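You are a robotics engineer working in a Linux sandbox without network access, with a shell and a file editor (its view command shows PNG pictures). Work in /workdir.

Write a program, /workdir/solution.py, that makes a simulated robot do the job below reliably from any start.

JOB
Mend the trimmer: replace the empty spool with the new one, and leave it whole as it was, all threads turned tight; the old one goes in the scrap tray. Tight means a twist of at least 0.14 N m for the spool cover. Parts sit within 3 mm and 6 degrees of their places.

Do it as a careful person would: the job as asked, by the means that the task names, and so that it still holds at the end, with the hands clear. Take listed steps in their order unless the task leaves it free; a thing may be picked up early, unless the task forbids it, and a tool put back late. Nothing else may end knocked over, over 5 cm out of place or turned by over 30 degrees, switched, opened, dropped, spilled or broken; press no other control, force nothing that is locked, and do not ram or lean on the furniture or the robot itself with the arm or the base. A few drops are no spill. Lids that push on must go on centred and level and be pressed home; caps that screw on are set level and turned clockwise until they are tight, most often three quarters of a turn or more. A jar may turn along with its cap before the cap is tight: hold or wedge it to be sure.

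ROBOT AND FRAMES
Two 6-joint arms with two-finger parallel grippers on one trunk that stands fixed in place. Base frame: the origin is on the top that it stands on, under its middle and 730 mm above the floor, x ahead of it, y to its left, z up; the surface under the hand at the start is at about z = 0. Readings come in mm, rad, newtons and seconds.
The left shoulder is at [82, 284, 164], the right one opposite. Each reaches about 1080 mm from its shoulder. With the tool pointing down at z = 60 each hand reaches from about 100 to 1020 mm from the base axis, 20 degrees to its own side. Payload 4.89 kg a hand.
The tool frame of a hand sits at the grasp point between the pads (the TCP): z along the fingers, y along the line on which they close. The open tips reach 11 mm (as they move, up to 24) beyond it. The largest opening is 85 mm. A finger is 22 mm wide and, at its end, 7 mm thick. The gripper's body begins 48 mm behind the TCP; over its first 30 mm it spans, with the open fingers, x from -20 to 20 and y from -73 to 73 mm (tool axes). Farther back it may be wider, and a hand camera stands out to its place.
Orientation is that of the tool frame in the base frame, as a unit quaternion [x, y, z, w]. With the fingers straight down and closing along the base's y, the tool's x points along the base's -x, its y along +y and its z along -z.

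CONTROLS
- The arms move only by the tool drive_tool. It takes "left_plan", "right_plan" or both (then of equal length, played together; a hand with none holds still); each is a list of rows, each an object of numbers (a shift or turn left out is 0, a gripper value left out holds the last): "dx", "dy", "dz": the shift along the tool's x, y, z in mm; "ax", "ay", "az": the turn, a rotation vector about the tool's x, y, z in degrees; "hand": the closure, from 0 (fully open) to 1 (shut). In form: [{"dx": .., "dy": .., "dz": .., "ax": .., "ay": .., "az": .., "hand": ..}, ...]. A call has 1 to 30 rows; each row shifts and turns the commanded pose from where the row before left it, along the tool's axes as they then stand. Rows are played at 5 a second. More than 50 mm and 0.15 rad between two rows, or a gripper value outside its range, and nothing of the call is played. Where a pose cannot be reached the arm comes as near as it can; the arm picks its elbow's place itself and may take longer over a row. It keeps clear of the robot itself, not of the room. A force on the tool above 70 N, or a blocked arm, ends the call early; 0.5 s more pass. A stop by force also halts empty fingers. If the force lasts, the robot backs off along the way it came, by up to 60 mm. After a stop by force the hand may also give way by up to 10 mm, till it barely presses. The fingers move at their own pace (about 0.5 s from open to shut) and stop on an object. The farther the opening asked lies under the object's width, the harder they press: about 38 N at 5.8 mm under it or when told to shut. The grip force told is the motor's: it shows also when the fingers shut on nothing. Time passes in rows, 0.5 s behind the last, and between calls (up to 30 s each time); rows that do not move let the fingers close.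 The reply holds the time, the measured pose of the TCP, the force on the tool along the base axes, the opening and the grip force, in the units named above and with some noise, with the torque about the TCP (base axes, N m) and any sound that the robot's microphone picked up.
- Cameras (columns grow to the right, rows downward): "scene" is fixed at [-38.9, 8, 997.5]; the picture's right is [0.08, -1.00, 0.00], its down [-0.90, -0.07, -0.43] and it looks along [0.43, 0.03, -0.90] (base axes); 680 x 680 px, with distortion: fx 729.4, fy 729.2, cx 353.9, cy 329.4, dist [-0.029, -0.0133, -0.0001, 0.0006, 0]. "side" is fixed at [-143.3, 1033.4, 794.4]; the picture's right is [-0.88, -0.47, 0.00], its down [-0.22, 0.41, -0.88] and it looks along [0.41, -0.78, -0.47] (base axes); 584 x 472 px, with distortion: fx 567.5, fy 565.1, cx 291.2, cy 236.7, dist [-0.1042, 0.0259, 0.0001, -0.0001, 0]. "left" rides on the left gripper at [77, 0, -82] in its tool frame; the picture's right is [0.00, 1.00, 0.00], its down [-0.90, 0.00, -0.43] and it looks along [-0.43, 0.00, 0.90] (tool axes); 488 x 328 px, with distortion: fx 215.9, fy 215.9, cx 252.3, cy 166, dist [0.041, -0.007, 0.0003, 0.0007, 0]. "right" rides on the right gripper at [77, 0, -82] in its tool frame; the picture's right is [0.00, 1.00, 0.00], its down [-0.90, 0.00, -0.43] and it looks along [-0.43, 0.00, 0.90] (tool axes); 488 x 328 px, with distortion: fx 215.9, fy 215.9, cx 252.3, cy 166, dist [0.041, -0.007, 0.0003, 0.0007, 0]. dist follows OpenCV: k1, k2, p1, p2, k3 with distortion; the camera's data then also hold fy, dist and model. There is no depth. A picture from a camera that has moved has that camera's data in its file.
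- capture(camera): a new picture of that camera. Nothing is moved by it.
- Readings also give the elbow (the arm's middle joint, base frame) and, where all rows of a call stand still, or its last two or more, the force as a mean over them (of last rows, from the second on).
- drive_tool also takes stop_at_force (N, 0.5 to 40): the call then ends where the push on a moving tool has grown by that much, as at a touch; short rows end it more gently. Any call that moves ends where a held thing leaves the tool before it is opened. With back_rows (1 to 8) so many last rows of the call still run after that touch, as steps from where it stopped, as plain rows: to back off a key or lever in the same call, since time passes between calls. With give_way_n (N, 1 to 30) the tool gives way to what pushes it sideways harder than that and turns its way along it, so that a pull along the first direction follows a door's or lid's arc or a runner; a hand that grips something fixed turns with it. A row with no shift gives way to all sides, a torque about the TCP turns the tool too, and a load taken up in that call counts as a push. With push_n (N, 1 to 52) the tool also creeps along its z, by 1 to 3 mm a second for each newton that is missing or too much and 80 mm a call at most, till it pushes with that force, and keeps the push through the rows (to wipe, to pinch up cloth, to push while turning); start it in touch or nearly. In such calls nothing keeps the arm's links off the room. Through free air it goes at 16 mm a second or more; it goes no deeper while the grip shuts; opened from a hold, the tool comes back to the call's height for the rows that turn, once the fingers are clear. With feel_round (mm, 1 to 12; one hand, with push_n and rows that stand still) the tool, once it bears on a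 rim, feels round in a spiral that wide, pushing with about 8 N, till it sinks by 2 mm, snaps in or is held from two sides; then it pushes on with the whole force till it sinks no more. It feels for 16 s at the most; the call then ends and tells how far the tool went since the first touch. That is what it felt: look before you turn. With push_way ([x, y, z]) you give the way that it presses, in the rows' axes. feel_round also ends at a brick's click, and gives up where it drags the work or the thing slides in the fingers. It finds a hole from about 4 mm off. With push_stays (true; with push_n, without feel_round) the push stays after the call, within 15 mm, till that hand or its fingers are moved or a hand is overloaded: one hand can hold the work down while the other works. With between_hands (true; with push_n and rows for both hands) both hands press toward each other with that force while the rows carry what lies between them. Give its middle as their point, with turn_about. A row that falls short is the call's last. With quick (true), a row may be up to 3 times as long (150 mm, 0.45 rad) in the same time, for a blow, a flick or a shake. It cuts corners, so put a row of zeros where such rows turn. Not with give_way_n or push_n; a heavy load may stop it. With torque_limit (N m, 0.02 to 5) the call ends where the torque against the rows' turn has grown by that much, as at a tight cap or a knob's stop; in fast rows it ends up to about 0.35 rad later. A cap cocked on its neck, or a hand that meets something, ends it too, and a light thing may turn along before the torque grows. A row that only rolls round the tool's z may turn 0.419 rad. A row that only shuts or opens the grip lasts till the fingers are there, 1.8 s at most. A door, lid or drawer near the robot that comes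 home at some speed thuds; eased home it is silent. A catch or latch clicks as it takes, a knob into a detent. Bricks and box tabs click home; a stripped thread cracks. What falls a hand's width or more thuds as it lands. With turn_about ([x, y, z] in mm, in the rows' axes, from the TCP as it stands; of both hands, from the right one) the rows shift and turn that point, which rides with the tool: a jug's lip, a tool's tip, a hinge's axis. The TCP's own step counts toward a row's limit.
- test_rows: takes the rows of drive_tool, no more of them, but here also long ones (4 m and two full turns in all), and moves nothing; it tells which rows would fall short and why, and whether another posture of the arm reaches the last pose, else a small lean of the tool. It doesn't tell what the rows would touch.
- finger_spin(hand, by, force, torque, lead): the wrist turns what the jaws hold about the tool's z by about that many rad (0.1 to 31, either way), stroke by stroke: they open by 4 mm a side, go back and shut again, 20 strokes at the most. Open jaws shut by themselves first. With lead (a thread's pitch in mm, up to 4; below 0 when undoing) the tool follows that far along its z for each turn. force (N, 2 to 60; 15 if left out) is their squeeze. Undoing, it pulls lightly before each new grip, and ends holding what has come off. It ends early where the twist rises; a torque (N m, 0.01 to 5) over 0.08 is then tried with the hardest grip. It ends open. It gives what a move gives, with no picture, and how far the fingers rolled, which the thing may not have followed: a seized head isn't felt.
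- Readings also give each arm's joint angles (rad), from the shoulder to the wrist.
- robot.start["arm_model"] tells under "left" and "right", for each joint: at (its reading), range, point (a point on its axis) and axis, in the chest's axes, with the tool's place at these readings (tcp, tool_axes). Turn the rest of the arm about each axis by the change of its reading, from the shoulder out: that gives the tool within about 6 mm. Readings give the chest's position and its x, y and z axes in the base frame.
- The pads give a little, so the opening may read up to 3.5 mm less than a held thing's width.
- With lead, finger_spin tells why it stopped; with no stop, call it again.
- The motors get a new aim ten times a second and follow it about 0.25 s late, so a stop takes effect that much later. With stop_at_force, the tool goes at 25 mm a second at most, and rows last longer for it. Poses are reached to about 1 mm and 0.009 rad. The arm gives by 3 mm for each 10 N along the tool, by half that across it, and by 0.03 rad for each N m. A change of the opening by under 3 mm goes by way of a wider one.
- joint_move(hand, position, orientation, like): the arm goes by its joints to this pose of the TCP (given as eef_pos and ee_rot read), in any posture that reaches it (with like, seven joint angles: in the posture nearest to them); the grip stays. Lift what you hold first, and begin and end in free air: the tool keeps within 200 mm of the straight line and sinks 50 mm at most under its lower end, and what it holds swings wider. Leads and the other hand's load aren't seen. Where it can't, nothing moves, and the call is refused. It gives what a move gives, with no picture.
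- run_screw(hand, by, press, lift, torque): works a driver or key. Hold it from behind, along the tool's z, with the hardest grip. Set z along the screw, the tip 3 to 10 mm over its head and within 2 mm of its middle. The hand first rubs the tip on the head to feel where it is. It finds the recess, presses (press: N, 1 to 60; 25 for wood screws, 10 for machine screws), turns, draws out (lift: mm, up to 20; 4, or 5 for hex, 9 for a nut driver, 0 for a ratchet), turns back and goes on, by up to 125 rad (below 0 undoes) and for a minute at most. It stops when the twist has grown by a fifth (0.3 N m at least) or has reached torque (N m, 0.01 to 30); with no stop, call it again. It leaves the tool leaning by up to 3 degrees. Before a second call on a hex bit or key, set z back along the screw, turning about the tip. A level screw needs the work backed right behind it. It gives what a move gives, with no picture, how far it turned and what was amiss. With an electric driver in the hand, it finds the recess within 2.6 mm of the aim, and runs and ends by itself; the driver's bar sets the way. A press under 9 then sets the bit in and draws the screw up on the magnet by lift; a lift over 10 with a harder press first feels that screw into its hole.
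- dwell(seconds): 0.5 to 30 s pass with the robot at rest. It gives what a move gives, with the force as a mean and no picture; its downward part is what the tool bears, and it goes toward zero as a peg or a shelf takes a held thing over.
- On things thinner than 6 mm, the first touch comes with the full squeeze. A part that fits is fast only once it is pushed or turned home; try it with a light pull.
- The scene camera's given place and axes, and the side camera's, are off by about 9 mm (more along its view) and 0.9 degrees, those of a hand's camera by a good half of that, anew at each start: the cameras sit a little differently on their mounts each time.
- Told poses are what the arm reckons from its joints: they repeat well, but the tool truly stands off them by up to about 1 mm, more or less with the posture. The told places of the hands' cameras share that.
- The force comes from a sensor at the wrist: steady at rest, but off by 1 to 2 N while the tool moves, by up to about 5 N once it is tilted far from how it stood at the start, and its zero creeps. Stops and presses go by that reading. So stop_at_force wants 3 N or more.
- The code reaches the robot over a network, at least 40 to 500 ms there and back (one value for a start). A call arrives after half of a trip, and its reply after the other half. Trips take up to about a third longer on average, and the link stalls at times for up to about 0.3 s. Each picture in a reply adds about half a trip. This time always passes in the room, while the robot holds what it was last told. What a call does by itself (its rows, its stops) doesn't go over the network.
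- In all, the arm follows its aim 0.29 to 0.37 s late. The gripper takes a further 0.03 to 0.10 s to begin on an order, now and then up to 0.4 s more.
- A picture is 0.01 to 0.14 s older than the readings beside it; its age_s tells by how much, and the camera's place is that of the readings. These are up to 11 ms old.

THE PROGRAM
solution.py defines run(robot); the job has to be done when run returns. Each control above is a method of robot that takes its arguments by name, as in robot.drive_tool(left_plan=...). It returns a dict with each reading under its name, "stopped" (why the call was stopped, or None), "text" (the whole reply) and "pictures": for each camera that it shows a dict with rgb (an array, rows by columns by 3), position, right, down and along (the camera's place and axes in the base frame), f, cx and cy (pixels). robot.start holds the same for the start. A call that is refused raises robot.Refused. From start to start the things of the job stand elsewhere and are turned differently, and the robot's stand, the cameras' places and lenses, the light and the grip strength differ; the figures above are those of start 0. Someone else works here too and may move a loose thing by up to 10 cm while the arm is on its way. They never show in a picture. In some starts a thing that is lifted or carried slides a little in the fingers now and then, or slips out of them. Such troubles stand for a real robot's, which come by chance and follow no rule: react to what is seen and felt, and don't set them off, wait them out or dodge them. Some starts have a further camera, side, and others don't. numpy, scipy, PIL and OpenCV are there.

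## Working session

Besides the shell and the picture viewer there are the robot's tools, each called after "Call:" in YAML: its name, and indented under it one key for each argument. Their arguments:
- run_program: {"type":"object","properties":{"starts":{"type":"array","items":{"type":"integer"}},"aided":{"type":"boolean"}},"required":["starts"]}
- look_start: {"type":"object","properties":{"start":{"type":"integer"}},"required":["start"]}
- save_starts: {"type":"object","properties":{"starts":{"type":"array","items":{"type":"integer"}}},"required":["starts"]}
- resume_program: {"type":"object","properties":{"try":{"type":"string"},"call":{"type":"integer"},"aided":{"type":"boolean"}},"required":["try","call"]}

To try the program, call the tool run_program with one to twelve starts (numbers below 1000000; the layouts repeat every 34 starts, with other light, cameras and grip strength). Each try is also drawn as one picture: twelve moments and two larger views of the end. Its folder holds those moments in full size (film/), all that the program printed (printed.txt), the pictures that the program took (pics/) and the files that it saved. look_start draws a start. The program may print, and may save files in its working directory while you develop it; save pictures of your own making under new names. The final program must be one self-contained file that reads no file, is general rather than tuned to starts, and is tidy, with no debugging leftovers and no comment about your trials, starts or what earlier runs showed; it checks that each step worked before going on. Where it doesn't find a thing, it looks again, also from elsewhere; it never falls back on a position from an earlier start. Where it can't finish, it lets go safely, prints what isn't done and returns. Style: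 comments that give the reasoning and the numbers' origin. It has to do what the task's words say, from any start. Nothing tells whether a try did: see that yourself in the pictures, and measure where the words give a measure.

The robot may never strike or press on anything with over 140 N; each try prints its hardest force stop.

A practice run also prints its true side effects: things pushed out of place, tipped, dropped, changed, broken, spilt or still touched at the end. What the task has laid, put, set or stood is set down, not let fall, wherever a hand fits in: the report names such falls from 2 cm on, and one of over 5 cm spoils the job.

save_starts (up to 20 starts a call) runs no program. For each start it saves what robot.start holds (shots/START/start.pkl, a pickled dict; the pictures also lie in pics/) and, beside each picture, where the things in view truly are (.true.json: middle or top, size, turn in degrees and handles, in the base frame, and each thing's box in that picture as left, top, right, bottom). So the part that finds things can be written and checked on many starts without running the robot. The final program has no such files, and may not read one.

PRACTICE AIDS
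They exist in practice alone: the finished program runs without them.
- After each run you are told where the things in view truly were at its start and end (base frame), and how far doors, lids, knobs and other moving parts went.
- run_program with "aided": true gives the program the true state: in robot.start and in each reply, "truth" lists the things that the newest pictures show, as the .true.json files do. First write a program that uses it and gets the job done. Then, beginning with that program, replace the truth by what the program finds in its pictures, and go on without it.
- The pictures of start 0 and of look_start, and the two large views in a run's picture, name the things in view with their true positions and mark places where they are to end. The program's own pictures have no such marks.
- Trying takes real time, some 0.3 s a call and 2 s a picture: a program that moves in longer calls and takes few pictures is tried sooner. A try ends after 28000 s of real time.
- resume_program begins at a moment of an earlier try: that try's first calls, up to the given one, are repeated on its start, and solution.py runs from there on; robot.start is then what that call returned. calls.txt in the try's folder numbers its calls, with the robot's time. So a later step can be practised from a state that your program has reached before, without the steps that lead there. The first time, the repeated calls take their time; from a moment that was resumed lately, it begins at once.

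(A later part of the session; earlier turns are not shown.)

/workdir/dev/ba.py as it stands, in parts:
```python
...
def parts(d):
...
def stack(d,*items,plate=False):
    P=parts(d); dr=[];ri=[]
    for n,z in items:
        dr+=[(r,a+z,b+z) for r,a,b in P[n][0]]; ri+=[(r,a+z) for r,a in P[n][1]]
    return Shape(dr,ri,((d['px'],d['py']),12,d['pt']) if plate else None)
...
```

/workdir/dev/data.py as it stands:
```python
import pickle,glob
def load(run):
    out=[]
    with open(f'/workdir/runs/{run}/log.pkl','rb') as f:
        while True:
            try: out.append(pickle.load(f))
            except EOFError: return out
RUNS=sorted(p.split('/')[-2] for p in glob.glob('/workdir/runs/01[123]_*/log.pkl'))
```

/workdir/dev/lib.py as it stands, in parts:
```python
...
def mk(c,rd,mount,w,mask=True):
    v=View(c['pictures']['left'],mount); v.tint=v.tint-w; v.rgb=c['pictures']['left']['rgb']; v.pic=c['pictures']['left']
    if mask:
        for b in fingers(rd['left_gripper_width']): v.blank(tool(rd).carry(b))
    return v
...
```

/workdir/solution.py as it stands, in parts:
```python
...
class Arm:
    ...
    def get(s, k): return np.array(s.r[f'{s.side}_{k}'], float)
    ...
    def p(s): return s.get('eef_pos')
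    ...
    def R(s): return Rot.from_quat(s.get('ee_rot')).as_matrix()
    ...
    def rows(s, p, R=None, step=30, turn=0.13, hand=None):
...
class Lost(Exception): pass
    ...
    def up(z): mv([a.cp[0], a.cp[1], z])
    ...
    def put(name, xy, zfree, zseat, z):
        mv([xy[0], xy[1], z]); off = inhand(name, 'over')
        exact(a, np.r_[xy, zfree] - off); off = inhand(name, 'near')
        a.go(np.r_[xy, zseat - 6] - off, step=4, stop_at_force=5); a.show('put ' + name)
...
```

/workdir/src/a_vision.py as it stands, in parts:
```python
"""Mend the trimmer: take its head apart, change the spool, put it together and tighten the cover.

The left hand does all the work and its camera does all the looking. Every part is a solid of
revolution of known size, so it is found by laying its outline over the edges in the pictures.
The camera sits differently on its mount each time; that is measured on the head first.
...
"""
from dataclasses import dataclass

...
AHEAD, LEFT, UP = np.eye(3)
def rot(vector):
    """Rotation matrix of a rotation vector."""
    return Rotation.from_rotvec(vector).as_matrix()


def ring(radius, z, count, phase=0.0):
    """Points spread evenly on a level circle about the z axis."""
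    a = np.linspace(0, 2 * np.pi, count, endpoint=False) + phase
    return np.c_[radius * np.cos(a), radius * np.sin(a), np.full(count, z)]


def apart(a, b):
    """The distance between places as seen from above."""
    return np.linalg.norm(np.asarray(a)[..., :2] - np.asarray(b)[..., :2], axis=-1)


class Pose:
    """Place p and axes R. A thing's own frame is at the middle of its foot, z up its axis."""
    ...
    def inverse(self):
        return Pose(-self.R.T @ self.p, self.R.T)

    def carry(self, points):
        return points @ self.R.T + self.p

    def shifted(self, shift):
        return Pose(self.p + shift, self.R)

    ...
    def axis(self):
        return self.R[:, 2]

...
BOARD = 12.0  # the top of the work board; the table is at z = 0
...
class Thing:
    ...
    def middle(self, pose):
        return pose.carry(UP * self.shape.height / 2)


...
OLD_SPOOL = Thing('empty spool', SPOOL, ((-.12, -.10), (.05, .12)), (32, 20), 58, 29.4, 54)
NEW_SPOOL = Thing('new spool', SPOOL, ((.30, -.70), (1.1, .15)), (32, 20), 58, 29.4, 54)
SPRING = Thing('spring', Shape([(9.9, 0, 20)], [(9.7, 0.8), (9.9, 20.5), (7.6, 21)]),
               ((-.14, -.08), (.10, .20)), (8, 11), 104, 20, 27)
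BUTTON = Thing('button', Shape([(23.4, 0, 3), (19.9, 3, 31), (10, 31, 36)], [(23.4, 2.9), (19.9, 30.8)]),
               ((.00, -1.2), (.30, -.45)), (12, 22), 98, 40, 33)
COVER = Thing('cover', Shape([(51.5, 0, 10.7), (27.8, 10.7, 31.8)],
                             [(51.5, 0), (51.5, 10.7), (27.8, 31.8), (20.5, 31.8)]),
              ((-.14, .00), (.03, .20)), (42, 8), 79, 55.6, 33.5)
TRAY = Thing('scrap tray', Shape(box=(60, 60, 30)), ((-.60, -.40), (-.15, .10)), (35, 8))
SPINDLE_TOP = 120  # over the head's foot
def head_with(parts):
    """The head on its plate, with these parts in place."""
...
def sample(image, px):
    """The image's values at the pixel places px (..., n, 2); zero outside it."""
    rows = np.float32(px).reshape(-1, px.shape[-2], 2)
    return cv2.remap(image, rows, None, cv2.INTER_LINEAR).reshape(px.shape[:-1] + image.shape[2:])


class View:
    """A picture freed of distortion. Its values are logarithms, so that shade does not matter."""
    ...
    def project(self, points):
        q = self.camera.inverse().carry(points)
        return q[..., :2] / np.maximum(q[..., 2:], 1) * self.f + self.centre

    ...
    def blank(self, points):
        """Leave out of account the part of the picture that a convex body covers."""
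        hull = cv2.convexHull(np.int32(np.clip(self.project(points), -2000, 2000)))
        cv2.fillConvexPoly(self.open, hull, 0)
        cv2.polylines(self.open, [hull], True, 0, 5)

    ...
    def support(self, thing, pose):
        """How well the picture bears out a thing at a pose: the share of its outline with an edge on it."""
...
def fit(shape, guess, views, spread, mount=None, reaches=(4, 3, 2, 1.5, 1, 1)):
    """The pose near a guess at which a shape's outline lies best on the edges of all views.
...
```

View /workdir/view/a.png

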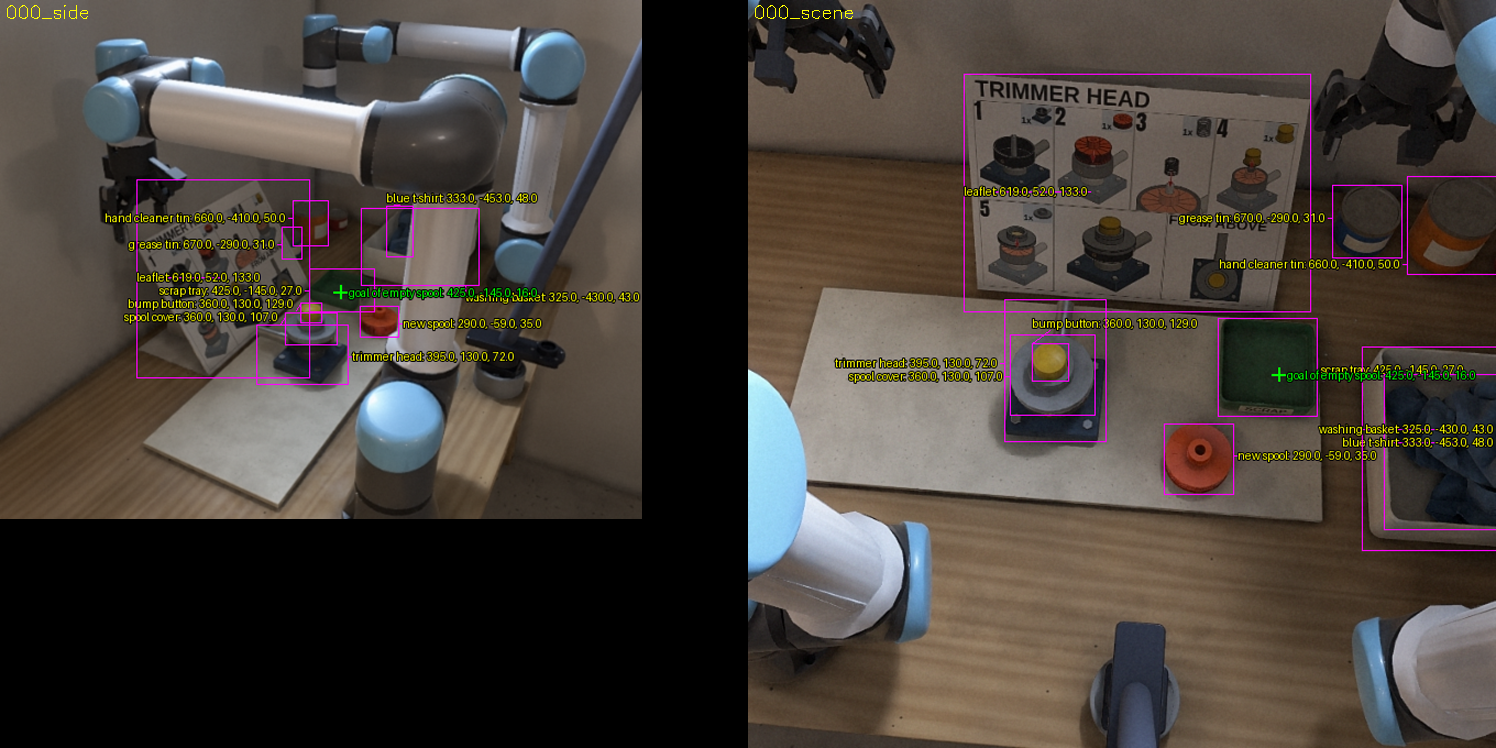

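```bash
cd /workdir/src; python - <<'E'
s=open('a_vision.py').read()
s=s.replace("[(23.4, 2.9), (19.9, 30.8)]","[(23.4, 0), (23.4, 2.9), (19.9, 30.8)]")
open('a_vision.py','w').write(s)
E
cat > b_job.py <<'E'


def find(thing, views, around, within):
    """The best of those poses, if it is good enough: chance fits of two views stay under 0.3."""
    found = ranked(thing, views, around, within)
    return found[0][1] if found and found[0][0] > 0.3 else None


class Ground:
    """Where the board lies bare, on a 5 mm grid, from a view of it from high up."""

    def __init__(self, view, middle):
        grid = middle + np.moveaxis(np.mgrid[-300:301:5, -450:451:5, 0:1], 0, -1)[:, :, 0]
        px = view.project(grid)
        brightness = np.median(sample(view.light, view.project(middle + ring(110, 0, 36))))
        # Wood is 0.2 off the board's tint; coloured lamps shift that by up to 0.08, shade dims it by 0.6.
        bare = ((np.linalg.norm(view.tint, axis=2) < 0.13) & (view.light > brightness - 0.8)
                & (cv2.blur(view.slope, (3, 3)) < view.faint + 0.03))
        bare = np.uint8(sample(view.open * bare, px) > 0.9)
        self.places = grid.reshape(-1, 3)
        self.room = 5 * cv2.distanceTransform(np.pad(bare, 1), cv2.DIST_L2, 5)[1:-1, 1:-1].ravel()

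    def take_up(self, place, radius):
        self.room = np.minimum(self.room, apart(self.places, place) - radius)

    def free_spot(self, radius, posts, near):
        """A place with 40 mm to spare around a part, or the most there is, and not far from near."""
        room = np.min([self.room] + [apart(self.places, place) - r for place, r, _ in posts], 0) - radius
        best = np.argmax(np.minimum(room, 40) - 0.1 * apart(self.places, near))
        if room[best] < 0:
            raise Setback('the board has no free spot')
        return self.places[best]


# ------------------------------------------------------------------------------------ the arm

class Setback(Exception):
    """A step did not work out; it may when it is tried again."""


class Stuck(Exception):
    """The job cannot be finished."""


DOWN = np.diag([-1.0, 1.0, -1.0])  # the tool's axes with the fingers down, the camera toward the robot


def pointing_down(place, z, yaw=0):
    """The pose of the tool over a place, turned by yaw degrees."""
    return Pose([place[0], place[1], z], rot(UP * np.radians(yaw)) @ DOWN)


def fingertip(opening):
    """How far the tips reach past the TCP: 11 mm when open, 24 when shut, on links of 57.5 mm."""
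    return np.sqrt(57.5 ** 2 - (opening / 2 - 5.5) ** 2) - 33


def finger(opening, side):
    """Corners of a convex body around a finger and its links, in the tool's frame."""
    tip = fingertip(opening)
    corners = ((10, 0, tip), (10, 7, tip), (11, 0, tip - 38), (20, -3, -48), (20, 28, -48), (20, 28, -70), (20, -20, -70))
    return np.array([(face * x, side * (opening / 2 + y), z) for x, y, z in corners for face in (-1, 1)])


class Arm:
    """Moves one arm to poses. Rows add to the commanded pose, so that is kept as aim."""

    def __init__(self, robot, side):
        self.robot, self.side, self.reply = robot, side, robot.start
        self.aim = self.pose

    def reading(self, name):
        return np.array(self.reply[f'{self.side}_{name}'], float)

    @property
    def pose(self):
        return Pose(self.reading('eef_pos'), Rotation.from_quat(self.reading('ee_rot')).as_matrix())

    @property
    def opening(self):
        return float(self.reading('gripper_width'))

    def play(self, rows, **options):
        """Drive the rows; tells whether something stopped them."""
        for first in range(0, len(rows), 30):
            plan = rows[first:first + 30]
            self.reply = self.robot.drive_tool(**{f'{self.side}_plan': plan}, **options)
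            if self.reply['stopped']:
                self.aim = self.pose
                return True
            for row in plan:
                values = [row.get(name, 0) for name in ('dx', 'dy', 'dz', 'ax', 'ay', 'az')]
                self.aim = self.aim @ Pose(values[:3], rot(np.radians(values[3:])))
        return False

    def rows_to(self, goal, step):
        """Rows along a straight line. Turns are reckoned from DOWN, so the wrist never winds up."""
        start, end = (Rotation.from_matrix(pose.R @ DOWN).as_rotvec() for pose in (self.aim, goal))
        count = int(max(np.linalg.norm(goal.p - self.aim.p) / step, np.linalg.norm(end - start) / 0.13)) + 1
        poses = [Pose(self.aim.p + t * (goal.p - self.aim.p), rot(start + t * (end - start)) @ DOWN)
                 for t in np.linspace(0, 1, count + 1)]
        steps = [a.inverse() @ b for a, b in zip(poses, poses[1:])]
        return [dict(zip(('dx', 'dy', 'dz', 'ax', 'ay', 'az'),
                         map(float, [*s.p, *Rotation.from_matrix(s.R).as_rotvec(degrees=True)]))) for s in steps]

    def move(self, goal, step=30):
        """Go through free air; a last still row lets the arm come to rest."""
        if self.play(self.rows_to(goal, step) + [{}]):
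            raise Setback(f'the move was stopped: {self.reply["stopped"]}')
        if np.linalg.norm(self.pose.p - goal.p) > 6 or np.trace(self.pose.R.T @ goal.R) < 2.99:
            self.aim = self.pose
            raise Setback('the arm does not reach the pose')

    def move_finely(self, goal):
        """The arm stops up to 1 mm off its aim, but reads its pose better than that: aim off."""
        self.move(goal)
        for _ in range(3):
            if apart(self.pose.p, goal.p) < 0.45:
                break
            self.move(self.aim.shifted(0.8 * (goal.p - self.pose.p)))

    def feel(self, shift, force=5):
        """Shift slowly; tells whether the hand met something on the way."""
        return self.play(self.rows_to(self.aim.shifted(shift), 4), stop_at_force=force)

    def grip(self, opening):
        self.play([{'hand': float(np.clip(1 - opening / 85, 0, 1))}, {}, {}])

    def spin(self, **options):
        """finger_spin; tells why it stopped."""
        self.reply = self.robot.finger_spin(hand=self.side, **options)
        self.aim = self.pose
        return self.reply['stopped'] or ''


# ------------------------------------------------------------------------------------ the job

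HIGH = 330   # TCP heights: over everything on the table, and with the whole board in view;
CARRY = 215  # with a spool, which hangs 54 mm below, 13 mm over the whole head;
LOOK = 190   # with the empty fingers well over the head
THREAD = 5   # the cover rests this much higher until its 1.5 turns of 3 mm are screwed down
PITCH = 3


class Mender:
    """Does the job, and keeps track of where things are."""

    def __init__(self, robot):
        self.robot, self.arm = robot, Arm(robot, 'left')
        self.mount, self.white = np.zeros(6), np.zeros(2, np.float32)
        self.head, self.ground = None, None
        self.stack = [OLD_SPOOL, SPRING, BUTTON, COVER]  # the parts on the head, from below
        self.loose = {}                                  # the last known pose of each other thing
        self.held, self.in_hand = None, None             # a part, and its pose in the tool's frame
        self.bad_ways = []                               # tool poses in which the hand was stopped

    # Looking

    def look(self):
        view = View(self.robot.capture(camera='left')['pictures']['left'], self.mount)
        view.tint -= self.white
        for side in (-1, 1):
            view.blank(self.arm.pose.carry(finger(self.arm.opening, side)))
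        if self.held:
            self.review_grip(view)
            view.blank((self.arm.pose @ self.in_hand).carry(self.held.shape.hull))
        return view

    def look_from(self, tool):
        self.travel(tool)
        return self.look()

    def lookout(self, place):
        """The pose for a close look at a place. A held part hides the middle of the picture, so
        then the hand goes on until its camera, 77 mm behind the TCP, is right over the place."""
        return pointing_down(place + 85 * AHEAD, CARRY) if self.held else pointing_down(place, LOOK)

    def search(self, thing, place):
        """Find a thing: where it was last seen, then from high up, then from all around.

        Each look is a pair of views 70 mm apart. That tells the height, so the pictures on the
        leaflet are not taken for things, and it fails on a thing that is just being moved.
        """
        lookouts = [(pointing_down(place, HIGH), 350)]
        lookouts += [(pointing_down((x, y), HIGH, yaw), 1000) for x, y, yaw in (
            (320, 100, 0), (300, 280, 70), (320, -120, -70), (230, 100, 0), (400, 100, 180 - 290))]
        if self.head:
            lookouts.insert(0, (self.lookout(place), 150))
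        for tool, within in lookouts:
            try:
                views = [self.look_from(tool @ Pose(70 * LEFT)), self.look_from(tool)]
            except Setback:
                self.check_grip()
                continue
            pose = find(thing, views, place, within)
            if pose:
                return pose, views
        raise Setback(f'the {thing.name} is not to be seen')

    def locate(self, thing, place):
        """Search until the thing is seen from right above; gives its pose and those views."""
        for _ in range(4):
            pose, views = self.search(thing, place)
            place = thing.middle(pose)
            if np.linalg.norm(self.arm.pose.p - self.lookout(place).p) < 40:
                return pose, views
        raise Setback(f'the {thing.name} does not stay put')

    def survey(self):
        """Find the head, calibrate the camera on it, and see where the rest is."""
        whole = head_with(self.stack[2:])
        rough, _ = self.search(whole, np.array([320, 100, 0]))
        # A shift of the camera on its mount turns with the hand, while the head stays put: views
        # with the hand turned both ways, and from two heights, tell the two apart.
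        views = [self.look_from(pointing_down(rough.p, z, yaw))
                 for z, yaw in ((200, -110), (260, 0), (200, 110), (200, 0))]
        places = [max((fit(whole.shape, rough.shifted(shift), [view], (8, 8, 10, 0, 0, 0.03), reaches=(8, 6, 4, 3, 2))
                       for shift in [0, *ring(8, 0, 5)]), key=lambda pose: view.support(whole, pose)).p
                  for view in views]
        equations = np.vstack([np.c_[AHEAD, LEFT, -view.told.R] for view in views])
        x, y, *shift = np.linalg.lstsq(equations, np.ravel(places - UP * BOARD), rcond=None)[0]
        mount = np.r_[shift, 0, 0, 0]
        head = fit(whole.shape, Pose([x, y, BOARD], rough.R), views, (3, 3, 0, 0, 0, 0.03), mount)
        if min(view.support(whole, head) for view in views) < 0.35:
            raise Setback('the views of the head do not agree')
        self.mount, self.head = mount, head

        view = self.look_from(pointing_down(head.p - 20 * AHEAD, HIGH))
        white = np.median(sample(view.tint, view.project(head.carry(ring(110, 0, 36)))), 0)
        view.tint -= white
        self.white += white
        self.ground = Ground(view, head.p)
        views = [view, self.look_from(pointing_down(head.p - 70 * (AHEAD + LEFT), HIGH))]
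        for thing in (NEW_SPOOL, TRAY):
            self.loose[thing] = find(thing, views, head.p, 600) or self.locate(thing, head.p)[0]

    def review_head(self, parts):
        """The head stands loose and creeps when it is worked on: see where it is now."""
        head = head_with(parts[-2:] if BUTTON in parts else parts)
        for _ in range(4):
            view = self.look_from(self.lookout(self.head.p))
            was, now = self.head, fit(head.shape, self.head, [view], (3, 3, 0, 0, 0, 0.05))
            if view.support(head, now) < 0.3:
                now, _ = self.locate(head, was.p)
            self.head = Pose([*now.p[:2], BOARD], now.R)
            if apart(was.p, now.p) < 2.5:
                return view
        raise Setback('the head does not stay put')

    def review_grip(self, view):
        """A part may slide or swivel between the pads. It counts as moved only if that fits clearly better."""
        part, pose = self.held, self.arm.pose @ self.in_hand
        stayed = fit(part.shape, pose, [view], (0.5, 0.5, 0.5, 0, 0, 0), reaches=(1.5, 1))
        pads = Pose(UP * (part.grip - 12))
        moved = [fit(part.shape, pose @ pads @ Pose(UP * slide, rot(LEFT * swivel)) @ pads.inverse(), [view],
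                     (2, 0.5, 2, 0, 0.05, 0), reaches=(3, 2, 1.5, 1))
                 for slide in (0, -5, -10) for swivel in (-0.17, 0, 0.17)]
        best = max(moved, key=lambda pose: view.support(part, pose))
        if view.support(part, best) > view.support(part, stayed) + 0.12:
            self.in_hand = self.arm.pose.inverse() @ best

    def seat(self, part):
        return self.head @ Pose(UP * part.seat)

    # Moving among the things

    def posts(self, without=None):
        """What is in the hand's way, as upright cylinders (place, radius, top)."""
        top = max([SPINDLE_TOP] + [part.seat + part.shape.height for part in self.stack])
        posts = [(self.head.p, 80, BOARD + 25), (self.head.p, 52, BOARD + 90), (self.head.p, 25, BOARD + top)]
        # The plate's outline does not tell on which side the shaft sticks out, so both are kept clear.
        posts += [(self.head.carry(AHEAD * x), 18, BOARD + 60) for x in (-110, -80, 80, 110)]
        return posts + [(thing.middle(pose), thing.shape.radius, pose.carry(thing.shape.hull)[:, 2].max())
                        for thing, pose in self.loose.items() if thing is not without]

    def roomiest(self, tools, opening, part):
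        """Of some tool poses at a part, the one that keeps the hand clearest and the wrist least turned."""
        body = [(x, y, z) for x in (-20, 20) for y in (-73, -40, 0, 40, 73) for z in (-48, -78)]
        camera = [(x, y, -67) for x in (55, 100) for y in (-25, 25)]
        hand = np.vstack([finger(opening, -1), finger(opening, 1), body, camera, ring(45, -100, 12)])

        def cost(tool):
            points = tool.carry(hand)
            gaps = np.array([np.maximum(apart(points, place) - r, points[:, 2] - top)
                             for place, r, top in self.posts(part)])
            stopped = sum(apart(tool.p, bad.p) < 20 and np.trace(tool.R.T @ bad.R) > 2.4 for bad in self.bad_ways)
            return (np.maximum(15 - gaps, 0) ** 2).sum() + 500 * stopped - 10 * np.trace(tool.R @ DOWN)
        return min(tools, key=cost)

    def check_grip(self):
        if self.held and abs(self.arm.opening - self.held.width) > 5:
            raise Setback(f'the {self.held.name} slipped out')

    def travel(self, goal):
        """Go up, across and down again, and make sure that a held part came along."""
        z = max(CARRY if self.held else LOOK, min(self.arm.aim.p[2], goal.p[2]))
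        if apart(self.arm.aim.p, goal.p) > 8 or np.trace(self.arm.aim.R.T @ goal.R) < 2.95:
            if self.arm.aim.p[2] < z - 3:
                self.arm.move(self.arm.aim.shifted(UP * (z - self.arm.aim.p[2])), step=15)
            if goal.p[2] < z:
                self.arm.move(goal.shifted(UP * (z - goal.p[2])))
        self.arm.move(goal, step=15 if goal.p[2] < self.arm.aim.p[2] else 30)
        self.check_grip()

    # Taking

    def reach_for(self, part, tool):
        """Bring the open fingers down around a part, gently."""
        self.arm.grip(part.width + 22)
        self.travel(tool @ Pose(-40 * UP))
        self.arm.move_finely(tool @ Pose(-40 * UP))
        if self.arm.feel(tool.axis * 40, force=6) or np.linalg.norm(self.arm.pose.p - tool.p) > 5:
            self.bad_ways.append(tool)
            raise Setback(f'the hand does not get to the {part.name}')
        self.arm.move_finely(tool)

    def close_on(self, part, pose):
        self.arm.grip(0)
        if abs(self.arm.opening - part.width) > 4:
            raise Setback(f'the fingers did not close on the {part.name}')
        # The fingers centre the part between them. Its own turn about its axis does not matter.
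        seen = self.arm.pose.inverse() @ pose
        swivel = np.arctan2(-seen.axis[0], -seen.axis[2])
        self.held, self.in_hand = part, Pose(seen.p * [1, 0, 1], rot(LEFT * swivel) @ DOWN)

    def take_from_head(self, part):
        self.review_head(self.stack)
        seat = self.seat(part)
        self.reach_for(part, pointing_down(seat.p, seat.p[2] + part.grip))
        self.close_on(part, seat)
        if part is COVER and not any('come off' in self.arm.spin(by=-20, force=30, lead=-PITCH) for _ in range(3)):
            raise Setback('the cover does not come off its thread')
        # The head stands loose, and a part that hangs on would lift it.
        if self.arm.feel(UP * 20, force=8):
            self.check_grip()
            raise Setback(f'the {part.name} does not come free')
        self.stack.remove(part)

    def take_loose(self, part):
        pose, views = self.locate(part, part.middle(self.loose[part]))
        self.loose[part] = pose
        opening = part.width + 22
        self.arm.grip(opening)
        self.travel(self.roomiest(self.grasps(part, pose), opening, part) @ Pose(-50 * UP))
        pose = find(part, views + [self.look()], part.middle(pose), 35)
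        if not pose:
            raise Setback(f'the {part.name} is no longer where it was seen')
        self.loose[part] = pose
        self.reach_for(part, self.roomiest(self.grasps(part, pose), opening, part))
        view = self.look()
        now = fit(part.shape, pose, [view], (2, 2, 0, 0, 0, 0), reaches=(3, 2, 1))
        if apart(now.p, pose.p) > 2.5 or view.support(part, now) < 0.2:
            raise Setback(f'the {part.name} is not between the fingers')
        self.close_on(part, pose)
        del self.loose[part]

    def grasps(self, part, pose):
        """Tool poses that take a part along its axis, turned every way."""
        lean = Rotation.align_vectors([pose.axis], [UP])[0].as_matrix()
        return [Pose(pose.p, lean) @ pointing_down((0, 0), part.grip, yaw) for yaw in range(-135, 136, 15)]

    # Putting

    def tool_for(self, foot, yaw=0):
        """The tool pose that has the held part upright, with its foot at a place."""
        return Pose(foot, rot(UP * np.radians(yaw))) @ self.in_hand.inverse()

    def lower(self, foot, free, yaw=0):
        """Lower the held part from so far over a place until it bears; tells how far above the place that is."""
        self.travel(self.tool_for(foot + UP * free, yaw))
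        self.arm.move_finely(self.tool_for(foot + UP * free, yaw))
        bears = self.arm.feel(-UP * (free + 22))
        self.check_grip()
        if not bears:
            raise Setback(f'the {self.held.name} finds nothing to stand on')
        return (self.arm.pose @ self.in_hand).p[2] - foot[2]

    def let_go(self):
        part, self.held = self.held, None
        self.loose[part] = self.arm.pose @ self.in_hand
        self.arm.grip(part.width + 22)
        self.arm.move(self.arm.aim @ Pose(-40 * UP), step=15)

    def lay_aside(self, part):
        spot = self.ground.free_spot(max(part.shape.radius, 30), self.posts(part), self.head.p)
        tools = {self.tool_for(spot, yaw): yaw for yaw in range(-135, 136, 15)}
        yaw = tools[self.roomiest(tools, part.width + 22, part)]
        if self.lower(spot, 20, yaw) > 9:
            self.ground.take_up(spot, 30)
            raise Setback(f'the spot for the {part.name} is not free')
        self.let_go()

    def scrap(self, part):
        tray = self.loose[TRAY] = self.locate(TRAY, self.loose[TRAY].p)[0]
        # The tray's floor is 4 mm thick and its rim 30 mm high: a stop over 16 mm is the rim.
        if self.lower(tray.p, 45) > 16:
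            raise Setback(f'the {part.name} does not get into the tray')
        self.let_go()
        tray = self.loose[TRAY] = self.locate(TRAY, tray.p)[0]
        if apart(tray.p, self.loose[part].p) > 25:
            raise Setback(f'the {part.name} is not in the tray')

    def put_on_head(self, part):
        self.review_head(self.stack)
        seat = self.seat(part).shifted(UP * THREAD * (part is COVER))
        top = max([SPINDLE_TOP] + [other.seat + other.shape.height for other in self.stack])
        if self.lower(seat.p, BOARD + top + 10 - seat.p[2]) > 5.5:
            raise Setback(f'the {part.name} does not go home')
        self.let_go()
        view = self.review_head(self.stack + [part])
        seat = self.seat(part).shifted(UP * THREAD * (part is COVER))
        seen = fit(part.shape, seat, [view], (2, 2, 0, 0, 0, 0), reaches=(3, 2, 1))
        if apart(seen.p, seat.p) > 3 or view.support(part, seen) < 0.15:
            raise Setback(f'the {part.name} does not sit in its place')
        del self.loose[part]
        self.stack.append(part)

    def tighten(self):
        """Screw the cover down in strokes of the wrist, then ease it up to its stop.

        It runs at 0.04 N m, stiffens to 0.25 over the last 25 degrees and then stops hard.
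        0.35 N m is sure to be over the 0.14 asked, and far from the 0.85 that turn the head.
        """
        self.review_head(self.stack)
        seat = self.seat(COVER)
        self.reach_for(COVER, pointing_down(seat.p, seat.p[2] + THREAD + COVER.grip, 110))
        for _ in range(6):
            self.arm.move_finely(pointing_down(seat.p, self.arm.pose.p[2], 110))
            self.arm.play([{}] * 3)
            idle = self.arm.reading('torque')[2]
            self.close_on(COVER, seat)
            self.held = None
            stiff = self.arm.play([{'az': 8.0, 'dz': PITCH * 8 / 360}] * 27, torque_limit=0.1)
            for _ in range(20 if stiff else 0):
                self.arm.play([{'az': 2.0}, {}, {}, {}])
                if self.arm.reading('torque')[2] - idle > 0.35:
                    self.arm.grip(COVER.width + 22)
                    return
            self.arm.grip(COVER.width + 22)
        raise Setback('the cover does not get tight')

    # The whole

    def bring(self, part, put):
        """Take a part from wherever it is and put it somewhere."""
        if self.held is not part:
            if part in self.stack:
                self.take_from_head(part)
            else:
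                self.take_loose(part)
        put(part)

    def recover(self):
        """After a setback: note a part that was lost, and get clear."""
        self.arm.play([{}] * 2)
        part = self.held
        if part and abs(self.arm.opening - part.width) > 5:
            self.held = None
            if part in self.stack:
                self.stack.remove(part)
            self.loose[part] = Pose([*self.arm.pose.p[:2], BOARD])
        elif part in self.stack:
            self.held = None
        if not self.held:
            self.arm.grip(min(85, max(self.arm.opening + 10, 45)))
        self.arm.aim = self.arm.pose
        self.arm.move(self.arm.aim.shifted(UP * max(CARRY - self.arm.aim.p[2], 0)), step=15)

    def mend(self):
        """Do the steps in turn, each until it has worked; gives the ones that are left undone."""
        steps = [('find the head, the new spool and the tray', self.survey)]
        steps += [(f'take the {part.name} off', partial(self.bring, part, self.lay_aside))
                  for part in (COVER, BUTTON, SPRING)]
        steps += [('put the empty spool in the tray', partial(self.bring, OLD_SPOOL, self.scrap))]
        steps += [(f'put the {part.name} on', partial(self.bring, part, self.put_on_head))
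                  for part in (NEW_SPOOL, SPRING, BUTTON, COVER)]
        steps += [('tighten the cover', self.tighten)]
        setbacks = 0
        while steps and setbacks < 8:
            try:
                if setbacks:
                    self.recover()
                steps[0][1]()
                steps, setbacks = steps[1:], 0
            except (Setback, self.robot.Refused) as why:
                print(f'{steps[0][0]}: {why}')
                setbacks += 1
        return [name for name, _ in steps]


def run(robot):
    # The right hand starts over the board; it waits out of the way, over everything on its side.
    Arm(robot, 'right').move(pointing_down((420, -380), 420))
    mender = Mender(robot)
    undone = mender.mend()
    mender.recover()
    print('Not done: ' + '; '.join(undone) if undone else 'The trimmer is mended.')
E
sed -i 's/^from dataclasses import dataclass/from dataclasses import dataclass\nfrom functools import partial/' a_vision.py
cat > ../dev/harness.py <<'E'


# ======================= DEV HARNESS (not part of the final program) =======================
import pickle, builtins, time as _time, traceback
np.set_printoptions(precision=2, suppress=True, linewidth=200)
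_TN = {'cover': 'spool cover', 'button': 'bump button', 'spring': 'coil spring', 'new spool': 'new spool', 'empty spool': 'empty spool', 'scrap tray': 'scrap tray', 'head': 'trimmer head'}
_G = dict(truth=[], t=0, m=None, n=0, calls=0)
def log(*a):
    with open('out.txt', 'a') as f: builtins.print('%6.1f c%d p%d' % (_G['t'], _G['calls'], _G['n']), *a, file=f)
def print(*a):
    log('PRINT', *a); builtins.print('%.0f' % _G['t'], *a)
class _Proxy:
    def __init__(s, r): s._r = r; s.start = r.start; s.Refused = r.Refused
    def __getattr__(s, k):
        f = getattr(s._r, k)
        def g(**kw):
            out = f(**kw); _G['calls'] += 1
            _G['t'] = out.get('time', _G['t'])
            if 'truth' in out and k == 'capture': _G['truth'] = out['truth']
            if k == 'capture':
                m = _G['m']; _G['n'] += 1
                pickle.dump((traceback.extract_stack()[-4].name, out, {k: v for k, v in m.arm.reply.items() if k not in ('pictures', 'text')}, m.mount.copy(), m.white.copy()), open('log.pkl', 'ab'))
            elif out.get('stopped'): log('  stop', k, out['stopped'][:70], out['left_eef_pos'], out['left_ft_force'], out['left_torque'], out['left_gripper_width'])
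            if 'sound' in out.get('text', '').lower() or 'heard' in out.get('text', '').lower(): log('  sound', [l for l in out['text'].split('\n') if 'sound' in l.lower() or 'heard' in l.lower()])
            return out
        return g
def _true(thing):
    for t in _G['truth']:
        if t['name'] == _TN[thing.name] and 'centre' in t: return t
def _err(thing, pose):
    t = _true(thing)
    if not t: return '(no truth) %s tilt %.0f' % (thing.middle(pose), np.degrees(pose.tilt))
    if thing.name == 'head': return 'err %s' % (pose.p - np.array(t['centre']) + [35, 0, 60])
    h = dict(cover=16, button=19, spring=11).get(thing.name, 15 if thing is TRAY else 23)
    return 'err %s tilt %.0f/%s at %s' % (pose.carry(UP * h) - t['centre'], np.degrees(pose.tilt), t['tilt'], t['centre'])
_ranked = ranked
def ranked(thing, views, around, within, *a, **k):
    t0 = _time.process_time(); out = _ranked(thing, views, around, within, *a, **k)
    other = [s for s, p in out if apart(thing.middle(p), thing.middle(out[0][1])) > 25][:1]
    log(' ranked', thing.name, len(views), 'w', within, *(['%.2f' % out[0][0], _err(thing, out[0][1])] if out else ['none']), 'other', np.array(other), '%.1fs' % (_time.process_time() - t0))
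    return out
_support = View.support
def _sup(self, thing, pose):
    s = _support(self, thing, pose); who = traceback.extract_stack()[-2].name
    if who in ('review_head', 'take_loose', 'put_on_head', 'seated', 'check', 'tighten', 'scrap', 'sits'): log('  support', who, thing.name, '%.2f' % s, _err(thing, pose))
    return s
View.support = _sup
def _wrap(name, after):
    f = getattr(Mender, name)
    def g(self, *a, **k):
        before = self.in_hand; out = f(self, *a, **k); after(self, out, before, *a); return out
    setattr(Mender, name, g)
_wrap('review_grip', lambda m, out, b, v: log('  grip', m.held.name, 'CHANGED' if b is not m.in_hand else '', m.in_hand.p, 'sw %.1f' % np.degrees(m.in_hand.axis[0]), _err(m.held, m.arm.pose @ m.in_hand)))
_wrap('lower', lambda m, out, b, *a: log(' lower', m.held.name, a[0], 'above %.1f' % out, 'off', (m.arm.pose @ m.in_hand).p[:2] - a[0][:2], a[2:]))
_wrap('close_on', lambda m, out, b, *a: log(' closed', a[0].name, m.arm.opening, m.in_hand.p, 'F', m.arm.reading('ft_force'), 'yaw %.0f' % np.degrees(np.arctan2(-m.arm.pose.R[0, 1], m.arm.pose.R[1, 1]))))
_wrap('survey', lambda m, out, b: log(' survey', m.mount, m.head.p, m.white))
_wrap('tighten', lambda m, out, b: log(' tight', m.arm.pose.p))
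_init = Mender.__init__
def _i(self, r): _init(self, r); _G['m'] = self
Mender.__init__ = _i
_run = run
def run(robot):
    t0 = _time.process_time()
    _run(_Proxy(robot))
    log('cpu %.0f' % (_time.process_time() - t0))
E
cat > ../dev/mk.sh <<'E'
#!/bin/bash
# mk.sh [dev|final] [extra]
cd /workdir
if [ "$1" = final ]; then cat src/a_vision.py src/b_job.py > solution.py; else cat src/a_vision.py src/b_job.py dev/harness.py $2 > solution.py; fi
python -c "import solution" && rm -rf __pycache__
E
chmod +x ../dev/mk.sh; ../dev/mk.sh dev
```

```text
(no output)
```

Call:
run_program:
  starts: [24]
  aided: true

```text
start 24: the program ran to its end; ended at 410 s after 227 calls; force stops 0; side effects: none; picture: runs/014_start24/film.png
truly, at the start (base frame, mm): new spool middle [209.0, -57.0, 32.0], turned -94.0 degrees; bump button middle [360.0, 130.0, 129.0], turned -90.0 degrees; spool cover middle [360.0, 130.0, 107.0], turned -90.0 degrees; scrap tray top [425.0, -145.0, 16.0], turned 90.0 degrees; leaflet middle [620.0, 210.0, 133.0], turned -91.0 degrees; scrap tray middle [425.0, -145.0, 27.0], turned -90.0 degrees; trimmer head middle [395.0, 130.0, 72.0], turned -90.0 degrees
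truly, at the end (base frame, mm): new spool middle [209.0, -57.0, 32.0], turned -94.0 degrees; coil spring middle [426.0, 0.0, 23.0], turned -90.0 degrees; bump button middle [335.0, -20.0, 31.0], turned -98.0 degrees; spool cover middle [335.0, 300.0, 28.0], turned 90.0 degrees; empty spool middle [427.0, -146.0, 39.0], turned -90.0 degrees; scrap tray top [425.0, -145.0, 16.0], turned 90.0 degrees; trimmer head middle [395.0, 130.0, 72.0], turned -90.0 degrees; cream work board middle [365.0, 130.0, 6.0], turned -90.0 degrees; leaflet middle [620.0, 210.0, 133.0], turned -91.0 degrees; blue t-shirt middle [333.0, -453.0, 48.0], its own corners (two of the hem, then the upper outer ends) [[427.0, -444.0, 8.0], [323.0, -472.0, 6.0], [414.0, -324.0, 16.0], [402.0, -512.0, 5.0]], the middle of its top edge [223.0, -420.0, 9.0], 12% lying open; scrap tray middle [425.0, -145.0, 27.0], turned -90.0 degrees; washing basket middle [325.0, -430.0, 43.0], turned -90.0 degrees; hand cleaner tin middle [660.0, -410.0, 50.0], turned -90.0 degrees
271 put the empty spool in the tray: the scrap tray is not to be seen
288 put the empty spool in the tray: the arm does not reach the pose
292 put the empty spool in the tray: the arm does not reach the pose
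295 put the empty spool in the tray: the arm does not reach the pose
310 put the empty spool in the tray: the arm does not reach the pose
313 put the empty spool in the tray: the arm does not reach the pose
317 put the empty spool in the tray: the arm does not reach the pose
406 put the empty spool in the tray: the scrap tray is not to be seen
410 Not done: put the empty spool in the tray; put the new spool on; put the spring on; put the button on; put the cover on; tighten the cover
```

```bash
cd /workdir; cut -c1-190 runs/014_start24/out.txt
```

```text
   9.1 c5 p2  ranked head 2 w 350 0.68 err [-8.88  2.78 11.42] other [0.2] 1.5s
  31.7 c17 p8  ranked new spool 2 w 600 0.59 err [-1.58 -0.12 -1.61] tilt 13/13 at [209.0, -57.0, 32.0] other [0.] 0.5s
  31.7 c17 p8  ranked scrap tray 2 w 600 0.66 err [ 0.75 -3.97 -4.06] tilt 0/0 at [425.0, -145.0, 27.0] other [0.15] 0.1s
  31.7 c17 p8  survey [-2.48  2.96 14.54  0.   -0.    0.  ] [359.4  130.03  12.  ] [ 0.05 -0.13]
  35.9 c19 p9   support review_head head 0.72 err [-0.66 -0.09  0.  ]
  50.4 c28 p9  closed cover 56.1 [-0.08 -0.   33.  ] F [ 0.1 -0.4  0.8] yaw -0
 102.3 c29 p9   stop finger_spin it has come off its thread and is still held [359.4, 130.0, 135.4] [0.1, -0.2, -0.4] [0.02, 0.02, 0.0] 56.1
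 119.4 c37 p9   stop drive_tool stopped in row 7 (left hand): the force on the tool changed by as much [334.4, 300.4, 45.9] [0.1, -0.3, 0.3] [-0.02, 0.0, 0.01] 56.1
 119.4 c37 p9  lower cover [334.4  300.03  12.  ] above 0.9 off [0.27 0.43] (0,)
 128.4 c42 p10   support review_head head 0.83 err [-0.58 -0.08  0.  ]
 144.4 c53 p10  closed button 39.9 [ 0.19  0.   33.1 ] F [-0.1 -0.2 -0.1] yaw -0
 158.0 c60 p10   stop drive_tool stopped in row 8 (left hand): the force on the tool changed by as much [334.7, -20.1, 44.2] [0.0, -0.1, 1.5] [0.04, -0.02, 0.01] 39.6
 158.0 c60 p10  lower button [334.4  -19.97  12.  ] above -0.9 off [-0.22 -0.2 ] (0,)
 166.0 c65 p11   support review_head head 0.80 err [-0.74 -0.13  0.  ]
 178.5 c73 p11  closed spring 20.1 [ 0.24  0.   26.6 ] F [-0.1  0.2  0.3] yaw -0
 192.1 c80 p11   stop drive_tool stopped in row 8 (left hand): the force on the tool changed by as much [425.4, 0.2, 38.6] [-0.1, -0.5, 0.9] [0.06, -0.04, 0.02] 20.1
 192.1 c80 p11  lower spring [424.4    0.03  12.  ] above -0.0 off [0.65 0.22] (0,)
 199.9 c85 p12   support review_head head 0.77 err [-0.52 -0.02  0.  ]
 210.3 c91 p12  closed empty spool 30.0 [-0.29  0.   53.9 ] F [-0.2  0.1  0.7] yaw -0
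 217.1 c95 p13   grip empty spool CHANGED [-0.08 -0.14 54.42] sw 1.1 err [-0.83 -0.14 -0.92] tilt 1/0 at [510.0, -79.0, 184.0]
 219.0 c97 p14   grip empty spool  [-0.08 -0.14 54.42] sw 1.1 err [-1.13 -0.24 -0.72] tilt 1/0 at [510.0, -149.0, 184.0]
 219.0 c97 p14  ranked scrap tray 2 w 150 0.73 err [1.   0.26 2.  ] tilt 0/0 at [425.0, -145.0, 27.0] other [0.14] 0.1s
 229.1 c102 p14   stop drive_tool stopped in row 14 (left hand): the force on the tool changed by as muc [427.1, -144.8, 69.8] [0.1, 0.0, 1.5] [-0.04, -0.05, 0.01] 30.0
 229.1 c102 p14  lower empty spool [ 426.   -144.74   14.  ] above 1.4 off [ 0.31 -0.31] ()
 238.3 c109 p16  ranked scrap tray 2 w 150 0.00 err [  0.66 -19.    -0.85] tilt 0/0 at [425.0, -145.0, 27.0] other [0.] 0.1s
 242.6 c113 p18  ranked scrap tray 2 w 350 0.00 err [ 0.24  0.27 -1.18] tilt 0/0 at [425.0, -145.0, 27.0] other [0.] 0.1s
 248.1 c117 p20  ranked scrap tray 2 w 1000 0.00 err [-0.58 -4.3  -4.41] tilt 0/0 at [425.0, -145.0, 27.0] other [0.] 0.1s
 253.2 c121 p22  ranked scrap tray 2 w 1000 none other [] 0.0s
 259.9 c125 p24  ranked scrap tray 2 w 1000 0.00 err [ 0.04 -3.52 -1.48] tilt 0/0 at [425.0, -145.0, 27.0] other [0.] 0.1s
 265.2 c129 p26  ranked scrap tray 2 w 1000 0.00 err [-9.47 -4.62 -3.75] tilt 0/0 at [425.0, -145.0, 27.0] other [0.] 0.1s
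 271.3 c133 p28  ranked scrap tray 2 w 1000 0.00 err [-2.98 -3.72 -2.11] tilt 0/0 at [425.0, -145.0, 27.0] other [0.] 0.1s
 271.3 c133 p28 PRINT put the empty spool in the tray: the scrap tray is not to be seen
 281.5 c140 p30  ranked empty spool 2 w 150 0.61 err [ -0.33   0.22 -16.93] tilt 179/0 at [427.0, -145.0, 39.0] other [0.21] 1.4s
 287.6 c142 p30 PRINT put the empty spool in the tray: the arm does not reach the pose
 291.6 c145 p30 PRINT put the empty spool in the tray: the arm does not reach the pose
 295.4 c148 p30 PRINT put the empty spool in the tray: the arm does not reach the pose
 303.9 c155 p32  ranked empty spool 2 w 150 0.63 err [ -0.47  -0.12 -15.53] tilt 177/0 at [427.0, -145.0, 39.0] other [0.16] 1.3s
 309.5 c157 p32 PRINT put the empty spool in the tray: the arm does not reach the pose
 313.3 c160 p32 PRINT put the empty spool in the tray: the arm does not reach the pose
 317.3 c163 p32 PRINT put the empty spool in the tray: the arm does not reach the pose
 325.9 c170 p34  ranked empty spool 2 w 150 0.61 err [-0.63  0.37  0.27] tilt 1/0 at [427.0, -145.0, 39.0] other [0.21] 1.3s
 331.0 c173 p35  ranked empty spool 3 w 35 0.62 err [-0.68  0.43  0.45] tilt 1/0 at [427.0, -145.0, 39.0] other [0.16] 0.4s
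 343.2 c182 p36   support take_loose empty spool 0.71 err [-0.9   0.18  0.44] tilt 1/0 at [427.0, -145.0, 39.0]
 345.0 c183 p36  closed empty spool 30.0 [-0.35  0.   53.86] F [-0.4 -0.4  0.3] yaw -0
 350.6 c186 p37   grip empty spool  [-0.35  0.   53.86] sw 0.1 err [-0.65 -0.14  0.24] tilt 1/1 at [513.0, -75.0, 185.0]
 352.9 c188 p38   grip empty spool  [-0.35  0.   53.86] sw 0.1 err [-0.79 -0.2   0.84] tilt 0/1 at [513.0, -145.0, 184.0]
 352.9 c188 p38  ranked scrap tray 2 w 150 0.77 err [1.11 0.28 2.11] tilt 0/0 at [425.0, -145.0, 27.0] other [0.15] 0.1s
 363.0 c193 p38   stop drive_tool stopped in row 14 (left hand): the force on the tool changed by as muc [426.1, -145.4, 70.2] [0.4, -0.5, 1.4] [-0.01, -0.03, 0.0] 30.0
 363.0 c193 p38  lower empty spool [ 426.11 -144.72   14.11] above 2.2 off [ 0.44 -0.79] ()
 372.6 c200 p40  ranked scrap tray 2 w 150 0.00 err [-20.5   -0.03   2.21] tilt 0/0 at [425.0, -145.0, 27.0] other [0.] 0.1s
 377.3 c204 p42  ranked scrap tray 2 w 350 0.00 err [ 0.67  0.3  -1.45] tilt 0/0 at [425.0, -145.0, 27.0] other [0.] 0.1s
 382.7 c208 p44  ranked scrap tray 2 w 1000 0.00 err [-0.66 -3.09 -2.52] tilt 0/0 at [425.0, -145.0, 27.0] other [0.] 0.1s
 387.8 c212 p46  ranked scrap tray 2 w 1000 none other [] 0.0s
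 394.6 c216 p48  ranked scrap tray 2 w 1000 0.00 err [-0.13 -3.49 -0.82] tilt 0/0 at [425.0, -145.0, 27.0] other [0.] 0.1s
 399.9 c220 p50  ranked scrap tray 2 w 1000 0.00 err [-9.09 -5.06 -4.  ] tilt 0/0 at [425.0, -145.0, 27.0] other [0.] 0.1s
 406.0 c224 p52  ranked scrap tray 2 w 1000 0.00 err [-2.46 -3.   -1.55] tilt 0/0 at [425.0, -145.0, 27.0] other [0.] 0.1s
 406.0 c224 p52 PRINT put the empty spool in the tray: the scrap tray is not to be seen
 410.2 c227 p52 PRINT Not done: put the empty spool in the tray; put the new spool on; put the spring on; put the button on; put the cover on; tighten the cover
 410.2 c227 p52 cpu 10
```

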